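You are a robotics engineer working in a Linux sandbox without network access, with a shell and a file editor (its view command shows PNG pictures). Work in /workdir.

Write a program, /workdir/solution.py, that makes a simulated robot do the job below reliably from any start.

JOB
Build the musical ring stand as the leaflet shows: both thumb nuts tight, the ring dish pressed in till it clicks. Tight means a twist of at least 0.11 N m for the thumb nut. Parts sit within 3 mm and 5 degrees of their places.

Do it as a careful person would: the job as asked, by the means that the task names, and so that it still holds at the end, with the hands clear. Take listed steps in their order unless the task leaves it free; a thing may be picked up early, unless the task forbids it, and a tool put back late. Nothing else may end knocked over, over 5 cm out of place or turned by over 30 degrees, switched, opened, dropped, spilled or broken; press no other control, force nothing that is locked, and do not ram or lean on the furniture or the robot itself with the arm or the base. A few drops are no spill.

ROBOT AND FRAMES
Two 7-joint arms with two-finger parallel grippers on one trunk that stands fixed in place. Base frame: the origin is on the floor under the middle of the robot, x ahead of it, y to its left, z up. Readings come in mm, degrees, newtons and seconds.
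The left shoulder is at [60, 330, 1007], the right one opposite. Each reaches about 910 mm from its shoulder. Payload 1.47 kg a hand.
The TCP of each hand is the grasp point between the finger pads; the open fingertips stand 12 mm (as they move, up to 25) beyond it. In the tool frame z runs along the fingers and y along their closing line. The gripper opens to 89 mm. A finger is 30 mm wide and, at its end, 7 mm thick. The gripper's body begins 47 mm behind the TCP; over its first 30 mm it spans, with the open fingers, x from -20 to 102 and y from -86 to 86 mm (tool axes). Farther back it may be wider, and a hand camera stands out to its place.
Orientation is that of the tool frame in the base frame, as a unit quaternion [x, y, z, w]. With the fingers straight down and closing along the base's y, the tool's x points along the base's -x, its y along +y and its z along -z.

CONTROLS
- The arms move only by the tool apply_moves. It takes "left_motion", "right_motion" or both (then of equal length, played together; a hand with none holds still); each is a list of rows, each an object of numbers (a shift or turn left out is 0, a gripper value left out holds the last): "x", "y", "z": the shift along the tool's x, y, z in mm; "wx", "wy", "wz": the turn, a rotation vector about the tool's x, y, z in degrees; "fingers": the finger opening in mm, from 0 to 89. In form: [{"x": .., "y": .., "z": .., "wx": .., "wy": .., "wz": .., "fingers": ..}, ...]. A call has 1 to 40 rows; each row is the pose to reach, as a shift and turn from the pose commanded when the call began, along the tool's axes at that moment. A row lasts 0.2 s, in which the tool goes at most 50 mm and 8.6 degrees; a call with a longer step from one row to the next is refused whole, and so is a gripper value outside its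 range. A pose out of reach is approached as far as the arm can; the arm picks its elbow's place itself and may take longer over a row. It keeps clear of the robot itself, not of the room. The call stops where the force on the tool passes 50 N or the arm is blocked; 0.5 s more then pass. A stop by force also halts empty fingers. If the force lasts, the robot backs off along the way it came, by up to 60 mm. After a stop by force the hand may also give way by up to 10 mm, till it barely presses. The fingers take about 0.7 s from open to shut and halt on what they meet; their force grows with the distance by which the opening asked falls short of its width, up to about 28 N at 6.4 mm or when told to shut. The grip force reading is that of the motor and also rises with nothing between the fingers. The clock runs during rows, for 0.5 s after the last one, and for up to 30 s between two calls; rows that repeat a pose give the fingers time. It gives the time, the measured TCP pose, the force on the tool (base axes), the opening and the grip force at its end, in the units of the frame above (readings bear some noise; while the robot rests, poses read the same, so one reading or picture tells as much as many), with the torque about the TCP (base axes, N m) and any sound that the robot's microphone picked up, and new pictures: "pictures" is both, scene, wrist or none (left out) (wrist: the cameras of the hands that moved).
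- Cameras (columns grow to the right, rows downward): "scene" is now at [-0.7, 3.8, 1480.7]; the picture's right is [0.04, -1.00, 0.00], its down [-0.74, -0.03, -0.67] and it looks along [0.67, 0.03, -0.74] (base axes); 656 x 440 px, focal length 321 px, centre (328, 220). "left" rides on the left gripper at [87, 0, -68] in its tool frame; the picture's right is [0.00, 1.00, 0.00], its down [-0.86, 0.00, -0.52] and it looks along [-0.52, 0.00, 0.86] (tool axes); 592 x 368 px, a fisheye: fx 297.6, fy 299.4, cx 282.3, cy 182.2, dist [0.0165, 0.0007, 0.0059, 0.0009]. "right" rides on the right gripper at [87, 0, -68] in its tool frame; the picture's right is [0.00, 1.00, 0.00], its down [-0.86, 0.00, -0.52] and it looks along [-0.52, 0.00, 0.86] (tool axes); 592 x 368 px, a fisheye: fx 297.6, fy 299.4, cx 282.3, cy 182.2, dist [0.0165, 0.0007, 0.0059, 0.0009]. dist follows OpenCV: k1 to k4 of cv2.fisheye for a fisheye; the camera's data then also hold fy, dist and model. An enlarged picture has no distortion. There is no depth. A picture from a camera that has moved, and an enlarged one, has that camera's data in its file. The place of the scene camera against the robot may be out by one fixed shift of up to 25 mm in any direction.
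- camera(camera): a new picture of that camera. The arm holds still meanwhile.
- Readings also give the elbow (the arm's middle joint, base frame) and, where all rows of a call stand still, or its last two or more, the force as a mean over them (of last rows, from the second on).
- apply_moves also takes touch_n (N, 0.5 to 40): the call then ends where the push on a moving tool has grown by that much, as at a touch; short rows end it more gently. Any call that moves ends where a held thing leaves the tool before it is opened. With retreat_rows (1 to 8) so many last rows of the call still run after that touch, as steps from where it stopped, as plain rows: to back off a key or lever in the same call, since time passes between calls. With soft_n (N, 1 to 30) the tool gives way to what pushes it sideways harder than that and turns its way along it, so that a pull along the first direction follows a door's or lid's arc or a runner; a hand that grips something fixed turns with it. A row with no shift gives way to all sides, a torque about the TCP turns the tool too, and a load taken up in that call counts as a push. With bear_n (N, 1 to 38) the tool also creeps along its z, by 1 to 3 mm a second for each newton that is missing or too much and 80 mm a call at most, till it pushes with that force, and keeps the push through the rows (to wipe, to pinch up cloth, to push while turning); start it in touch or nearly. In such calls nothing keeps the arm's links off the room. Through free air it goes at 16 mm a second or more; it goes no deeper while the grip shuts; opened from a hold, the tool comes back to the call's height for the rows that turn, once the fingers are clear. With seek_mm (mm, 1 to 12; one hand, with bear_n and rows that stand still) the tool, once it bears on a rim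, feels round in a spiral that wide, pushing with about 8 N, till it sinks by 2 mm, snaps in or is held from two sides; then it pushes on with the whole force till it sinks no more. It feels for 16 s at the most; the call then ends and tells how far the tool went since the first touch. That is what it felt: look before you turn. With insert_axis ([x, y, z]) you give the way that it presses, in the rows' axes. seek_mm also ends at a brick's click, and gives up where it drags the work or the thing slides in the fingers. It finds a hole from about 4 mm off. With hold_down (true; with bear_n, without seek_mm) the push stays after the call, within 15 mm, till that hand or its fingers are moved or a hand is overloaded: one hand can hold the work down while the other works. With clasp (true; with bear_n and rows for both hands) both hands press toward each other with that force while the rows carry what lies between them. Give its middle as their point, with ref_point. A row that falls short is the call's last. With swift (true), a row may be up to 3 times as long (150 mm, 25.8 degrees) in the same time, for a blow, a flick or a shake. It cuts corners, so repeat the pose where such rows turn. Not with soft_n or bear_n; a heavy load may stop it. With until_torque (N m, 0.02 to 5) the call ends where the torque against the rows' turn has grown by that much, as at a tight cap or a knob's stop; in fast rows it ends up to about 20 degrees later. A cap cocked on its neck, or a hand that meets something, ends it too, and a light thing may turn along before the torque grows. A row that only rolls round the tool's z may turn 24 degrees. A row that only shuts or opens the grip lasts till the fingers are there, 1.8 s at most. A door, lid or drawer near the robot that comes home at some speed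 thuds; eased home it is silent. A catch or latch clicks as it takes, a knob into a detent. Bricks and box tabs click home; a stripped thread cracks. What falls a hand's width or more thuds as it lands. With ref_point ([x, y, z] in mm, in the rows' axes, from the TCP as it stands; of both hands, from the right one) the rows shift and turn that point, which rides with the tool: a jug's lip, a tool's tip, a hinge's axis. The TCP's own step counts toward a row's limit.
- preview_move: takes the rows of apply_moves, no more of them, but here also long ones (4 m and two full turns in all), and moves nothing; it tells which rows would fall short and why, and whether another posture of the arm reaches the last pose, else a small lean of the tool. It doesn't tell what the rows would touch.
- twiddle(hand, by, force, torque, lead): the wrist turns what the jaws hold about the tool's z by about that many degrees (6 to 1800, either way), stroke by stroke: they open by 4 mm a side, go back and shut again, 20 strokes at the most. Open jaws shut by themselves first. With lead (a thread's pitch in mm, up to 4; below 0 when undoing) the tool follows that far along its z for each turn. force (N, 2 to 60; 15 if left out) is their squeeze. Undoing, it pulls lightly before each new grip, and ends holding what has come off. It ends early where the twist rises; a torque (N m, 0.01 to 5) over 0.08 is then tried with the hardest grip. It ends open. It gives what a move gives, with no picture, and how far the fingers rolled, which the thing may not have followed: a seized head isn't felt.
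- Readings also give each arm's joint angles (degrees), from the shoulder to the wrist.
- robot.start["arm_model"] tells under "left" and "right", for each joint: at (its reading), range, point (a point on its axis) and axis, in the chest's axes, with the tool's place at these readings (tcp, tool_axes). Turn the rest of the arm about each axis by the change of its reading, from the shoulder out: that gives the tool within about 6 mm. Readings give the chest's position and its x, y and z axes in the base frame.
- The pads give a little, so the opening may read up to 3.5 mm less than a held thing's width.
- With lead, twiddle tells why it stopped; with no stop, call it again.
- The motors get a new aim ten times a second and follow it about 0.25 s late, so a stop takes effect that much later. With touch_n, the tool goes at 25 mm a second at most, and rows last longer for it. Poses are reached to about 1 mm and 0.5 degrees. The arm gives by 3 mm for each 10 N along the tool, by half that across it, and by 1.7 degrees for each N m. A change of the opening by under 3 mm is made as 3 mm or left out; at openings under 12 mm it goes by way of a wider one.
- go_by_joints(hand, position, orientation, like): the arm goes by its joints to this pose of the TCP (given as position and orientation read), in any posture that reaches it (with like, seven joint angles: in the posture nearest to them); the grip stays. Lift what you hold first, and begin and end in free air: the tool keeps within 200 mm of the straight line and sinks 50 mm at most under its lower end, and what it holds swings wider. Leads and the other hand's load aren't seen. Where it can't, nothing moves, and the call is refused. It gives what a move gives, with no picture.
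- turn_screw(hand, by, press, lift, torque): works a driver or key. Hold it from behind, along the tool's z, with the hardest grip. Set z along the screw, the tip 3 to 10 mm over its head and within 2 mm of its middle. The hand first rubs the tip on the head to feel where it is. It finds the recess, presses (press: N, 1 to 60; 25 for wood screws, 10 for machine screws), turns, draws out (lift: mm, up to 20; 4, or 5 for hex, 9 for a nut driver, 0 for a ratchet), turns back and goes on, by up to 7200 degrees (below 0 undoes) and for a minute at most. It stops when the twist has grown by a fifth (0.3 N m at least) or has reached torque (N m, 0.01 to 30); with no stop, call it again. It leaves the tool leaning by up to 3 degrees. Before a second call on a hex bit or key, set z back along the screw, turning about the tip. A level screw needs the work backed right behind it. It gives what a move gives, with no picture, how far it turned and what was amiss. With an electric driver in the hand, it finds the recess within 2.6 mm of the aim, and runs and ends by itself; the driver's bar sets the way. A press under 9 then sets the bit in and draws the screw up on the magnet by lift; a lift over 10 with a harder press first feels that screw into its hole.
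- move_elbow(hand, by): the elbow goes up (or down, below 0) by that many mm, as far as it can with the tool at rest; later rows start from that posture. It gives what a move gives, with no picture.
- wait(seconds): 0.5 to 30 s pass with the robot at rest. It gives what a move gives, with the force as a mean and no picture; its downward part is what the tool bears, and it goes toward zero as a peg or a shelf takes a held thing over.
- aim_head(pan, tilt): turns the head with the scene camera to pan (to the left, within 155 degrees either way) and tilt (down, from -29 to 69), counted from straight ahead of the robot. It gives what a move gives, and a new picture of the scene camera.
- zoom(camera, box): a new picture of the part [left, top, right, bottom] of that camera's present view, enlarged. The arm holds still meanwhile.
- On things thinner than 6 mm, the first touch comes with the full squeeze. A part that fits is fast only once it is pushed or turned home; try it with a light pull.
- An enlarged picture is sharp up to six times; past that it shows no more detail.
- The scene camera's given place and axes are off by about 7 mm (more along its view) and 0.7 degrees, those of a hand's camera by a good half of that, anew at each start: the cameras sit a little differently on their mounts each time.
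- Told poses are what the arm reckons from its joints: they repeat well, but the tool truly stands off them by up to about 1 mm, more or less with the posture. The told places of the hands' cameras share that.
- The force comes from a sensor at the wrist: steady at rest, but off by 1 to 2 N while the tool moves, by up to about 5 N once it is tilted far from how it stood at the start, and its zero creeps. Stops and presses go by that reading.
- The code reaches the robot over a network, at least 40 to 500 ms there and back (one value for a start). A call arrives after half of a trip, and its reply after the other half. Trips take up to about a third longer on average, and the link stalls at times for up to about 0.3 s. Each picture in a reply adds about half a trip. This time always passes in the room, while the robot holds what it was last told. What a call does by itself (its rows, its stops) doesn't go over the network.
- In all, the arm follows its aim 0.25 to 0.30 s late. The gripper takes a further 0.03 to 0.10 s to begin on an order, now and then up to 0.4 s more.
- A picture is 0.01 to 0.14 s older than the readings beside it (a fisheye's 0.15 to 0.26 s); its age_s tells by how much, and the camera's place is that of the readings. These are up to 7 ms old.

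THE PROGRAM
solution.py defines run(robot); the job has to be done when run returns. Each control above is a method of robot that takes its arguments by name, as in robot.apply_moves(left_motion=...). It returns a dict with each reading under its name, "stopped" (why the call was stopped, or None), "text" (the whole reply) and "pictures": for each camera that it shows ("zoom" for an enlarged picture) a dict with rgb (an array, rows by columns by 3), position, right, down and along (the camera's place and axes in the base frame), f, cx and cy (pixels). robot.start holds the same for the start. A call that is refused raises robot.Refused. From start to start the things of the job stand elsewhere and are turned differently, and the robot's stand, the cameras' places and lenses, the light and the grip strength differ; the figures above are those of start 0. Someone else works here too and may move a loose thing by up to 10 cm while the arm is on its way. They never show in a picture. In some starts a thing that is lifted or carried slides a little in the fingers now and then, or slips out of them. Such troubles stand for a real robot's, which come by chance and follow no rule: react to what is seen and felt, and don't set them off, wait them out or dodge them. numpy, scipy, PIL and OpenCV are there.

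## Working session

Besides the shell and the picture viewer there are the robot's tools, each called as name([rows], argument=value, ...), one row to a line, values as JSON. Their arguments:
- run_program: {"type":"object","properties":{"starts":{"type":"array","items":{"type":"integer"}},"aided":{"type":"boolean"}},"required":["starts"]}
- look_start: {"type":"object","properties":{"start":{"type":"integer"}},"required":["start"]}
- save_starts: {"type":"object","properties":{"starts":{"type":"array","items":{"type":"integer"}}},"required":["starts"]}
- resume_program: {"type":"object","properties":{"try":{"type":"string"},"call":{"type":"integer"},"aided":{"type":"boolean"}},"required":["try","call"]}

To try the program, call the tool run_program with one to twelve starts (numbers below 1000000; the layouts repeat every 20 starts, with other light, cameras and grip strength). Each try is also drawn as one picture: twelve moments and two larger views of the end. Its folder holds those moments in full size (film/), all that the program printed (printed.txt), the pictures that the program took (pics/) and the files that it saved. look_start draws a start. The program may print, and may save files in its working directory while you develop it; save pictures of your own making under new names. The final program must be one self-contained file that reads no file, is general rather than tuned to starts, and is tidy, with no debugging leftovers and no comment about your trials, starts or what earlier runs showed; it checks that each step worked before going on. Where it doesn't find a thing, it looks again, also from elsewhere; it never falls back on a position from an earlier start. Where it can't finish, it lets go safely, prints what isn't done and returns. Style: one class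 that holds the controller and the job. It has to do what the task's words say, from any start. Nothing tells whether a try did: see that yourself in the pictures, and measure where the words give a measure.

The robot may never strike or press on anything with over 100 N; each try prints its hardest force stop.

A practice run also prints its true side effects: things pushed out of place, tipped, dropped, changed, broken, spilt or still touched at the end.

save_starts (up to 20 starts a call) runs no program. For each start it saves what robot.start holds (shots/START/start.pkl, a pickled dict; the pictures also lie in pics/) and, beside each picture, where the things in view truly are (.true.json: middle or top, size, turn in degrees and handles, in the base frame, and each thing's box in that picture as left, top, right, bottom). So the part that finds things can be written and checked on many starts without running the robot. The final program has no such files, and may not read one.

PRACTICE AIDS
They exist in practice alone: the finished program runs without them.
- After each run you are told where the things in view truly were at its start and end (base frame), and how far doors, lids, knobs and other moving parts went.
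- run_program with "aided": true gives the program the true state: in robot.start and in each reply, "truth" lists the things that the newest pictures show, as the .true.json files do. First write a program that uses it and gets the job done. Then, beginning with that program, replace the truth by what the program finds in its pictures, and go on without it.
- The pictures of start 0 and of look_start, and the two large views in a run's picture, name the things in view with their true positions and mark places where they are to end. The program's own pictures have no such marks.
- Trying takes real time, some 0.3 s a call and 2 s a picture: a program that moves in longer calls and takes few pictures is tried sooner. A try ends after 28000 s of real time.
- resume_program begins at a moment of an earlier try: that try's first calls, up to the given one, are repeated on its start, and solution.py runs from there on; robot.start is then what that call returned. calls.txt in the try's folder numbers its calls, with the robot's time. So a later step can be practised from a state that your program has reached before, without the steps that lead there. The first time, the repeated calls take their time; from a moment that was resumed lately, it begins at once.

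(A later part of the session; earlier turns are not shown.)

```bash
cd /workdir; ls dev; wc -l dev/p*.py; cat dev/mk.sh
```

```text
cals.pkl
devv.py
e1.py
e2.py
e3.py
e4.py
e5.py
ed.py
full.py
geo.py
hunts.py
kin0.py
lib0.py
mc.py
mk.sh
mont.py
off.py
p1_geo.py
p2_parts.py
p3_find.py
p4_arm.py
p5_job.py
tail.py
x1.py
x2.py
x3.py
  321 dev/p1_geo.py
  112 dev/p2_parts.py
  190 dev/p3_find.py
  250 dev/p4_arm.py
  846 dev/p5_job.py
 1719 total
#!/bin/sh
cd /workdir/dev
cat p1_geo.py p2_parts.py p3_find.py p4_arm.py > geo.py
cat p1_geo.py p2_parts.py p3_find.py p4_arm.py p5_job.py tail.py > full.py
cat full.py $1 > ../solution.py
python3 -c "import ast;ast.parse(open('../solution.py').read())"
```

```bash
cd /workdir; cat dev/p1_geo.py dev/p2_parts.py
```

```text
import functools
import itertools

import cv2
import numpy as np
from scipy import ndimage
from scipy.optimize import least_squares
from scipy.spatial import ConvexHull
from scipy.spatial.transform import Rotation

X, Y, Z = np.eye(3)
RED, BRASS, WOOD, GREY, WHITE, CLEAR = range(6)


def turn(axis, degrees):
    return Rotation.from_rotvec(np.radians(degrees) * np.asarray(axis, float)).as_matrix()


def frame(position=(0, 0, 0), rotation=np.eye(3)):
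    pose = np.eye(4)
    pose[:3, :3], pose[:3, 3] = rotation, position
    return pose


def flat(x, y, z, yaw=0.0):
    return frame((x, y, z), turn(Z, yaw))


def heading(pose):
    """The yaw of a pose's x axis."""
    return np.degrees(np.arctan2(pose[1, 0], pose[0, 0]))


def twist(step):
    """The pose of a shift (mm) and a rotation vector (degrees)."""
    return frame(step[:3], Rotation.from_rotvec(step[3:], degrees=True).as_matrix())


def untwist(pose):
    return np.r_[pose[:3, 3], Rotation.from_matrix(pose[:3, :3]).as_rotvec(degrees=True)]


def apply(pose, points):
    return np.asarray(points, float) @ pose[:3, :3].T + pose[:3, 3]


inv = np.linalg.inv
norm = np.linalg.norm


def box(x0, x1, y0, y1, z0, z1):
    return np.array([(x, y, z) for x in (x0, x1) for y in (y0, y1) for z in (z0, z1)], float)


def ring(radius, z, x=0.0, y=0.0, sides=24):
    angle = (np.arange(sides) + 0.5) * 2 * np.pi / sides
    return np.c_[x + radius * np.cos(angle), y + radius * np.sin(angle), np.full(sides, z)]


def lathe(*profile, x=0.0, y=0.0, sides=24):
    """The corners of a convex solid of revolution, from its (radius, z) pairs."""
    return np.vstack([ring(radius, z, x, y, sides) for radius, z in profile])


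def square(half, z, x=0.0, y=0.0):
    return ring(half * np.sqrt(2), z, x, y, 4)


def build_shape(solids, marks=(), spacing=2.0):
    """A part's model: convex solids with their colours, and outlines (with normals) on their faces."""
    edges, faces, hulls = [], [], []
    chance = np.random.default_rng(0)

    def add_edge(a, b, side_a, side_b, sharp):
        count = max(1, round(norm(b - a) / spacing))
        for share in (np.arange(count) + 0.5) / count:
            edges.append(np.r_[a + share * (b - a), (b - a) / norm(b - a), side_a, side_b, sharp])

    for points, colour in solids:
        hull = ConvexHull(points)
        middle = points.mean(axis=0)
        hulls.append((np.unique(hull.equations.round(5), axis=0), middle, norm(points - middle, axis=1).max()))
        for i, (corners, neighbours) in enumerate(zip(hull.simplices, hull.neighbors)):
            normal = hull.equations[i, :3]
            for k, j in enumerate(neighbours):
                bend = normal @ hull.equations[j, :3]
                if j > i and bend < 0.9999:
                    add_edge(*points[np.delete(corners, k)], normal, hull.equations[j, :3], bend < 0.6)
            a, b, c = points[corners]
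            count = chance.poisson(norm(np.cross(b - a, c - a)) / (8 * spacing ** 2))
            faces += [np.r_[mix @ points[corners], normal, colour] for mix in chance.dirichlet((1, 1, 1), count)]
    for outline, normal in marks:
        for a, b in zip(outline, np.roll(outline, -1, axis=0)):
            add_edge(a, b, normal, normal, True)
    return {"edges": np.array(edges), "faces": np.array(faces), "hulls": hulls,
            "solids": [points for points, _ in solids], "corners": np.vstack([points for points, _ in solids])}


def joined(pieces):
    """One model made of several, each given with its pose."""
    edges, faces, hulls, solids = [], [], [], []
    for shape, pose in pieces:
        for rows, whole in ((shape["edges"], edges), (shape["faces"], faces)):
            directions = (rows[:, 3:-1].reshape(len(rows), -1, 3) @ pose[:3, :3].T).reshape(len(rows), -1)
            whole.append(np.c_[apply(pose, rows[:, :3]), directions, rows[:, -1]])
        hulls += [(planes @ inv(pose), apply(pose, middle), radius) for planes, middle, radius in shape["hulls"]]
        solids += [apply(pose, corners) for corners in shape["solids"]]
    return {"edges": np.vstack(edges), "faces": np.vstack(faces), "hulls": hulls, "solids": solids,
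            "corners": np.vstack(solids)}


def hidden(points, eye, hulls, margin=-0.1):
    """Which points are screened from the eye by the hulls, grown by the margin."""
    screened = np.zeros(len(points), bool)
    rays = (points - eye) / norm(points - eye, axis=1)[:, None]
    for planes, middle, radius in hulls:
        near = ~screened & ((middle - eye) @ (middle - eye) - (rays @ (middle - eye)) ** 2 < (radius + 3) ** 2)
        outside = points[near] @ planes[:, :3].T + planes[:, 3] - margin
        rate = (eye - points[near]) @ planes[:, :3].T
        reach = -outside / np.where(np.abs(rate) < 1e-9, 1e-9, rate)
        enter = np.where(rate <= -1e-9, reach, 0).max(axis=1, initial=0)
        screened[near] = enter < np.where(rate > -1e-9, reach, 1).min(axis=1, initial=1)
    return screened


def project(view, points):
    local = (np.asarray(points, float) - view["camera"][:3, 3]) @ view["camera"][:3, :3]
    return view["centre"] + view["f"] * local[..., :2] / np.maximum(local[..., 2:], 1.0)


def on_level(view, pixels, height):
    """Where the rays through the pixels meet a level plane."""
    pixels = np.atleast_2d(pixels)
    rays = np.c_[(pixels - view["centre"]) / view["f"], np.ones(len(pixels))] @ view["camera"][:3, :3].T
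    eye = view["camera"][:3, 3]
    return eye + rays * ((height - eye[2]) / rays[:, 2:])


def sample(image, pixels):
    grid = np.ascontiguousarray(pixels, np.float32)
    return cv2.remap(image, grid, None, cv2.INTER_LINEAR, borderMode=cv2.BORDER_REPLICATE)


def in_sight(shape, pose, view, points):
    """Which of the part's points lie in the picture, screened neither by itself nor by anything known."""
    eye = view["camera"][:3, 3]
    world = apply(pose, points)
    pixels = project(view, world)
    seen = ((pixels > 3) & (pixels < np.array(view["image"].shape[1::-1]) - 4)).all(axis=1)
    seen[seen] = ~hidden(points[seen], apply(inv(pose), eye), shape["hulls"])
    for screen, place, margin in view["screens"]:
        outline = project(view, apply(place, screen["corners"]))
        behind = seen & ((pixels > outline.min(axis=0) - 30) & (pixels < outline.max(axis=0) + 30)).all(axis=1)
        if behind.any():
            back = inv(place)
            seen[behind] = ~hidden(apply(back, world[behind]), apply(back, eye), screen["hulls"], margin)
    return seen


def visible_edges(shape, pose, view):
    """The part's edge points that show in a view, with their pixels and normals in the picture."""
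    edges = shape["edges"]
    sight = apply(inv(pose), view["camera"][:3, 3]) - edges[:, :3]
    front_a, front_b = ((edges[:, k:k + 3] * sight).sum(axis=1) > 0 for k in (6, 9))
    edges = edges[np.where(edges[:, 12] > 0, front_a | front_b, front_a != front_b)]
    edges = edges[in_sight(shape, pose, view, edges[:, :3])]
    pixels = project(view, apply(pose, edges[:, :3]))
    along = project(view, apply(pose, edges[:, :3] + 0.1 * edges[:, 3:6])) - pixels
    return edges[:, :3], pixels, along[:, ::-1] * (1, -1) / np.maximum(norm(along, axis=1), 1e-9)[:, None]


def match_edges(view, pixels, normals, reach):
    """For each pixel, how far along its normal the clearest nearby edge that runs the same way lies, and its strength."""
    steps = np.arange(-round(2 * reach) - 2, round(2 * reach) + 3) * 0.5
    line, aside = pixels[:, None] + steps[:, None] * normals[:, None], normals[:, None, ::-1] * (0.5, -0.5)
    one, other = sample(view["image"], line + aside), sample(view["image"], line - aside)
    profile = (one + other) / 2
    slope = norm(profile[:, 2:] - profile[:, :-2], axis=2)
    slope *= (slope ** 2 / (slope ** 2 + norm(one - other, axis=2)[:, 1:-1] ** 2 + 1e-6)) ** 4
    inner, steps = slope[:, 1:-1], steps[2:-2]
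    peak = (inner >= slope[:, :-2]) & (inner >= slope[:, 2:])
    best = np.argmax(peak * np.sqrt(inner) * np.exp(-(steps / reach) ** 2), axis=1)
    rows = np.arange(len(best))
    before, top, after = (slope[rows, best + k] for k in range(3))
    fine = 0.25 * (after - before) / np.maximum(2 * top - before - after, 1e-6)
    return steps[best] + np.clip(fine, -0.25, 0.25), top * peak[rows, best]


def fit(shape, pose, views, spread, reach=4.0, axes=None):
    """Refines a part's pose on the edges in the views.

    The spread (mm and degrees, along and about the axes of a frame) tells how far it may be out; the reach
    (mm) how far to look for edges. Gives the pose and the share of the edges that were found in place.
    """
    axes = pose if axes is None else axes
    within = inv(axes) @ pose
    free = np.diag(np.asarray(spread, float))[np.asarray(spread) > 0]
    state = np.zeros(len(free))
    share = 0.0
    for width in reach * np.array([1, 1, 0.7, 0.5, 0.35, 0.2, 0, 0]):
        now = axes @ twist(state @ free) @ within
        nudged = [axes @ twist(state @ free + 1e-3 * row) @ within for row in free]
        slopes, gaps, weights, found = [], [], [], []
        for view in views:
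            points, pixels, normals = visible_edges(view.get("shape", shape), now, view)
            if len(points) < 8:
                continue
            scale = view["f"] / norm(now[:3, 3] - view["camera"][:3, 3])
            span = max(2.0, max(width, 0.6) * scale)
            gap, strength = match_edges(view, pixels, normals, span)
            slopes.append(np.stack([((project(view, apply(other, points)) - pixels) * normals).sum(axis=1) * 1e3
                                    for other in nudged], axis=1))
            gaps.append(gap)
            weights.append(np.c_[np.clip(strength / 6 - 0.3, 0, 1), np.full(len(gap), 0.3 * span)])
            found.append((strength > 3) & (np.abs(gap) < max(1.3, 0.4 * scale)))
        if not gaps:
            return now, 0.0
        slopes, gaps, (clear, noise) = np.vstack(slopes), np.concatenate(gaps), np.vstack(weights).T
        step = np.zeros(len(free))
        for _ in range(6):
            weight = clear / (1 + ((gaps - slopes @ step) / noise) ** 2) / (10 * noise ** 2)
            step = np.linalg.solve((slopes.T * weight) @ slopes + np.eye(len(free)),
                                   (slopes.T * weight) @ gaps - state)
        state += step
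        share = np.concatenate(found).mean()
    return axes @ twist(state @ free) @ within, share


def colour_maps(image, white):
    """How well each pixel suits each of the colours, from -1 to 1."""
    balanced = image / white
    red, green, blue = np.moveaxis(balanced, 2, 0)
    warmth = (red - blue) / (red + 0.04)
    hue = (green - blue) / np.maximum(red - blue, 1e-3)
    light = green / max(np.median(green[np.abs(warmth) < 0.15]) if (np.abs(warmth) < 0.15).any() else 1.0, 0.05)

    def ramp(value, low, high):
        return np.clip(2 * (value - low) / (high - low) - 1, -1, 1)

    maps = {RED: np.minimum(ramp(warmth, 0.1, 0.3), ramp(hue, 0.5, 0.38)),
            BRASS: np.minimum(ramp(warmth, 0.36, 0.56), ramp(hue, 0.42, 0.56)),
            WOOD: np.minimum(ramp(warmth, 0.15, 0.35), ramp(hue, 0.36, 0.48)),
            GREY: ramp(warmth, 0.35, 0.15),
            WHITE: np.minimum(ramp(warmth, 0.4, 0.2), ramp(light, 0.7, 1.25)),
            CLEAR: np.zeros_like(warmth)}
    return np.stack([maps[colour] for colour in sorted(maps)]).astype(np.float32)


def edge_maps(view, slack, point):
    """How near each pixel is to an edge, for eight directions of its normal; the slack is in mm at a point."""
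    blur = max(1, round(slack * view["f"] / norm(point - view["camera"][:3, 3])))
    if blur not in view["edge maps"]:
        across, down = (cv2.Sobel(view["image"], cv2.CV_32F, dx, 1 - dx, scale=0.125) for dx in (1, 0))
        whole = np.sqrt((across ** 2 + down ** 2).sum(axis=2)) + 1e-6
        strength = np.clip(whole / 5 - 0.3, 0, 1) * view.get("mask", 1)
        kernel = cv2.getStructuringElement(cv2.MORPH_ELLIPSE, (2 * round(blur * 0.6) + 1,) * 2)
        maps = []
        for angle in np.arange(8) * np.pi / 8:
            aligned = norm(across * np.float32(np.cos(angle)) + down * np.float32(np.sin(angle)), axis=2) / whole
            maps.append(cv2.GaussianBlur(cv2.dilate(strength * aligned ** 8, kernel), (0, 0), blur * 0.6))
        view["edge maps"][blur] = np.stack(maps)
    return view["edge maps"][blur]


def visible_faces(shape, pose, view):
    """The places and colours of the part's face points that show in a view."""
    faces = shape["faces"]
    sight = apply(inv(pose), view["camera"][:3, 3]) - faces[:, :3]
    faces = faces[((faces[:, 3:6] * sight).sum(axis=1) > 0.3 * norm(sight, axis=1)) & (faces[:, 6] != CLEAR)]
    faces = faces[::max(1, len(faces) // 200)]
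    faces = faces[in_sight(shape, pose, view, faces[:, :3])]
    return apply(pose, faces[:, :3]), faces[:, 6].astype(int)


def look_up(maps, layers, pixels):
    columns = np.clip(np.rint(pixels[..., 0]).astype(int), 0, maps.shape[2] - 1)
    rows = np.clip(np.rint(pixels[..., 1]).astype(int), 0, maps.shape[1] - 1)
    return maps[layers, rows, columns]


def colour_agreement(shape, pose, view, shifts=np.zeros(3)):
    """How well a view's colours suit a part, for each of the shifts."""
    spots, colours = visible_faces(shape, pose, view)
    return look_up(view["colours"], colours, project(view, spots + shifts[..., None, :])).sum(axis=-1) / max(1, len(spots))


def edge_agreement(shape, pose, view, shifts, slack):
    """How well a view's edges suit a part to within the slack (mm), for each of the shifts."""
    points, _, normals = visible_edges(shape, pose, view)
    some = slice(None, None, max(1, len(points) // 200))
    layers = np.rint(np.arctan2(normals[some, 1], normals[some, 0]) * 8 / np.pi).astype(int) % 8
    pixels = project(view, apply(pose, points[some]) + shifts[:, None])
    maps = edge_maps(view, slack, apply(pose, shape["corners"].mean(axis=0)))
    return look_up(maps, layers, pixels).sum(axis=1) / max(20, len(layers))


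def sweep(shape, poses, views, shifts, slack):
    """Tries each pose at each shift (mm), and gives each at its best shift, the best first."""
    ranked = []
    for pose in poses:
        scores = sum(edge_agreement(shape, pose, view, shifts, slack) + 0.4 * colour_agreement(shape, pose, view, shifts)
                     for view in views)
        ranked.append((-scores.max(), frame(shifts[scores.argmax()]) @ pose))
    return [pose for _, pose in sorted(ranked, key=lambda entry: entry[0])]


def locate(shape, pose, views, spread, axes):
    """Like fit, for a part that may be out by up to three times the spread."""
    counts = np.where(np.array(spread) >= 2, np.round(3 * np.array(spread) / (0.8, 0.8, 0.8, 3, 3, 3)), 0)
    lines = [np.linspace(-3 * size, 3 * size, int(2 * count + 1)) if count else [0] for size, count in zip(spread, counts)]
    shifts = np.array(list(itertools.product(*lines[:3]))) @ axes[:3, :3].T
    poses = [axes @ twist(np.r_[0, 0, 0, turns]) @ inv(axes) @ pose for turns in itertools.product(*lines[3:])]
    fits = [fit(shape, start, views, spread, 2.5, start @ inv(pose) @ axes)
            for start in (pose, sweep(shape, poses, views, shifts, 0.8)[0])]
    return fits[0] if fits[0][1] > fits[1][1] - 0.02 else fits[1]


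def grid(radius, step, first=X, second=Y):
    """Shifts that fill a disc in the plane of two directions."""
    line = step * np.arange(-int(radius / step), int(radius / step) + 1)
    return np.array([a * first + b * second for a in line for b in line if np.hypot(a, b) <= radius])


TABLE = 740.0
PLINTH_TOP = 21.0
EAR = 4.0
TENON = 10.0
PILLAR_BODY = 55.0
STUDS = (-37.0, 37.0)
CORNERS = [(x, y) for x in (-58.0, 58.0) for y in (-43.0, 43.0)]


def plinth_shape():
    studs = [(lathe((2.5, PLINTH_TOP), (2.5, 34), x=x, sides=12), GREY) for x in STUDS]
    return build_shape([(box(-75, 75, -60, 60, 3, PLINTH_TOP), RED), (box(-50, 50, -35, 35, 0, 3), CLEAR)] + studs,
                       [(square(5.5, PLINTH_TOP, x, y), Z) for x, y in CORNERS])


def movement_shape():
    drum = lathe((5.55, -9.6), (5.55, 22.1))[:, [2, 0, 1]] + (0, 14.6, 13.8)
    return build_shape([(box(-46, 46, -9.7, 9.7, 0, EAR), GREY), (box(-23.5, 23.5, -21, 21, 0, 7.4), GREY),
                        (box(-20, 21.5, -20.6, -8.6, 7.4, 16.1), GREY), (lathe((5.8, 7.4), (5.8, 18.3)), BRASS),
                        (lathe((6.45, 7.4), (6.45, 19), x=-16.6, y=13.5), GREY), (drum, BRASS)],
                       [(ring(3.5, EAR, x, sides=16), Z) for x in STUDS] + [(ring(4.6, 18.3), Z)]
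                       + [(ring(2.65, 17.6, x, -14.6, 12), Z) for x in (-10, 13)], spacing=1.5)


def nut_shape():
    return build_shape([(lathe((7, 0), (7, 16)), BRASS), (lathe((10.4, 16), (10.4, 27)), BRASS)],
                       [(ring(4.15, 27), Z), (ring(4.15, 0), -Z)], spacing=1.0)


def pillar_shape():
    top = TENON + PILLAR_BODY
    posts = [(np.vstack([square(2.93, TENON, x, y), square(2.93, top - 3, x, y), square(1.78, top, x, y)]), BRASS)
             for x in (-5.57, 5.57) for y in (-5.57, 5.57)]
    return build_shape(posts + [(box(-4.5, 4.5, -4.5, 4.5, TENON, top), BRASS),
                                (np.vstack([square(3, 0), square(5, 2), square(5, TENON)]), BRASS),
                                (lathe((3, top), (3, 75), (0.95, 77), sides=12), BRASS)], spacing=1.5)


def pane_shape(length):
    half, bar = length / 2, 5.5
    return build_shape([(box(-half, bar - half, -2, 2, 0, 54), BRASS), (box(half - bar, half, -2, 2, 0, 54), BRASS),
                        (box(bar - half, half - bar, -2, 2, 54 - bar, 54), BRASS),
                        (box(bar - half, half - bar, -2, 2, 0, bar), BRASS),
                        (box(bar - half, half - bar, -1.9, 1.9, bar, 54 - bar), CLEAR)])


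def cover_shape():
    return build_shape([(box(-73, 73, -58, 58, 0, 8), RED), (lathe((13.8, 8), (13.8, 22)), BRASS)],
                       [(ring(4.2, 8, x, y, 12), Z) for x, y in CORNERS] + [(ring(5.5, 22, sides=16), Z)])


def dish_shape():
    return build_shape([(lathe((1, 0), (2.5, 2.5), (2.5, 71), sides=12), CLEAR),
                        (lathe((10, 71), (27, 74), (27.5, 76), sides=36), WHITE),
                        (lathe((27.5, 76), (27.5, 78.3), sides=36), BRASS),
                        (lathe((7.7, 78.3), (7.9, 94.7), (3.2, 118), (1.8, 120)), WHITE)], spacing=1.5)


def block_shape(length, width, height):
    return build_shape([(box(-length / 2, length / 2, -width / 2, width / 2, 0, height), WOOD)], spacing=3)


def describe(shape, colour, middle, size, rests, twins):
    """A kind of part: its shape, the colour to look for, where that lies and how wide.

    Each way of resting is a rotation vector with the range of yaws that look different. The twins are the
    turns about its middle that leave the part looking the same.
    """
    poses, middle = [], np.array(middle, float)
    for tip, yaws in rests:
        pose = twist(np.r_[0, 0, 0, tip]) @ frame(-middle)
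        pose[2, 3] += TABLE - apply(pose, shape["corners"])[:, 2].min()
        poses.append((pose, yaws))
    return {**shape, "colour": colour, "middle": middle, "size": size, "rests": poses,
            "twins": np.array([frame(middle) @ twist(np.r_[0, 0, 0, twin]) @ frame(-middle) for twin in twins])}


def spins(step):
    return np.outer(range(0, 360, step), Z)


LEVEL = [(0 * Y, 180)]
PANE_RESTS = [(tip, 360) for tip in (0 * Y, 90 * Y, -90 * Y, 90 * X, -90 * X)]
PANE_TWINS = [0 * Z, 180 * Z, 180 * X, 180 * Y]
KINDS = {
    "plinth": describe(plinth_shape(), RED, (0, 0, 21), 120, LEVEL, spins(180)),
    "cover": describe(cover_shape(), RED, (0, 0, 8), 120, LEVEL, spins(180)),
    "pane holder": describe(block_shape(220, 105, 18), WOOD, (0, 0, 18), 200, LEVEL, spins(360)),
    "pillar holder": describe(block_shape(270, 60, 34), WOOD, (0, 0, 34), 240, LEVEL, spins(360)),
    "movement": describe(movement_shape(), BRASS, (4, 9, 17), 36, [(0 * Y, 360)], spins(360)),
    "nut": describe(nut_shape(), BRASS, (0, 0, 13.5), 22, [(77.5 * Y, 360), (0 * Y, 0), (180 * Y, 0)], spins(2)),
    "dish": describe(dish_shape(), WHITE, (0, 0, 77), 90, [(121 * Y, 360), (72 * Y, 360)], spins(2)),
    "pillar": describe(pillar_shape(), BRASS, (0, 0, 38), 40, [(90 * Y, 360), (0 * Y, 90)], spins(90)),
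    "long pane": describe(pane_shape(105), BRASS, (0, 0, 27), 90, PANE_RESTS, PANE_TWINS),
    "short pane": describe(pane_shape(75), BRASS, (0, 0, 27), 75, PANE_RESTS, PANE_TWINS),
}
RACKS = {
    "pane holder": {"long pane 1": flat(-45, 22, 7), "long pane 2": flat(-45, -22, 7),
                    "short pane 1": flat(82.4, 0, 7, 90), "short pane 2": flat(42.3, 0, 7, 90)},
    "pillar holder": {f"pillar {k + 1}": flat(-110.5 + 46 * k, 0, 24) for k in range(4)},
}
LOOSE = ["plinth", "cover", "pane holder", "pillar holder", "movement", "nut 1", "nut 2", "dish"]


def kind_of(name):
    return name.rstrip(" 1234")


def model(name):
    return KINDS[kind_of(name)]
```

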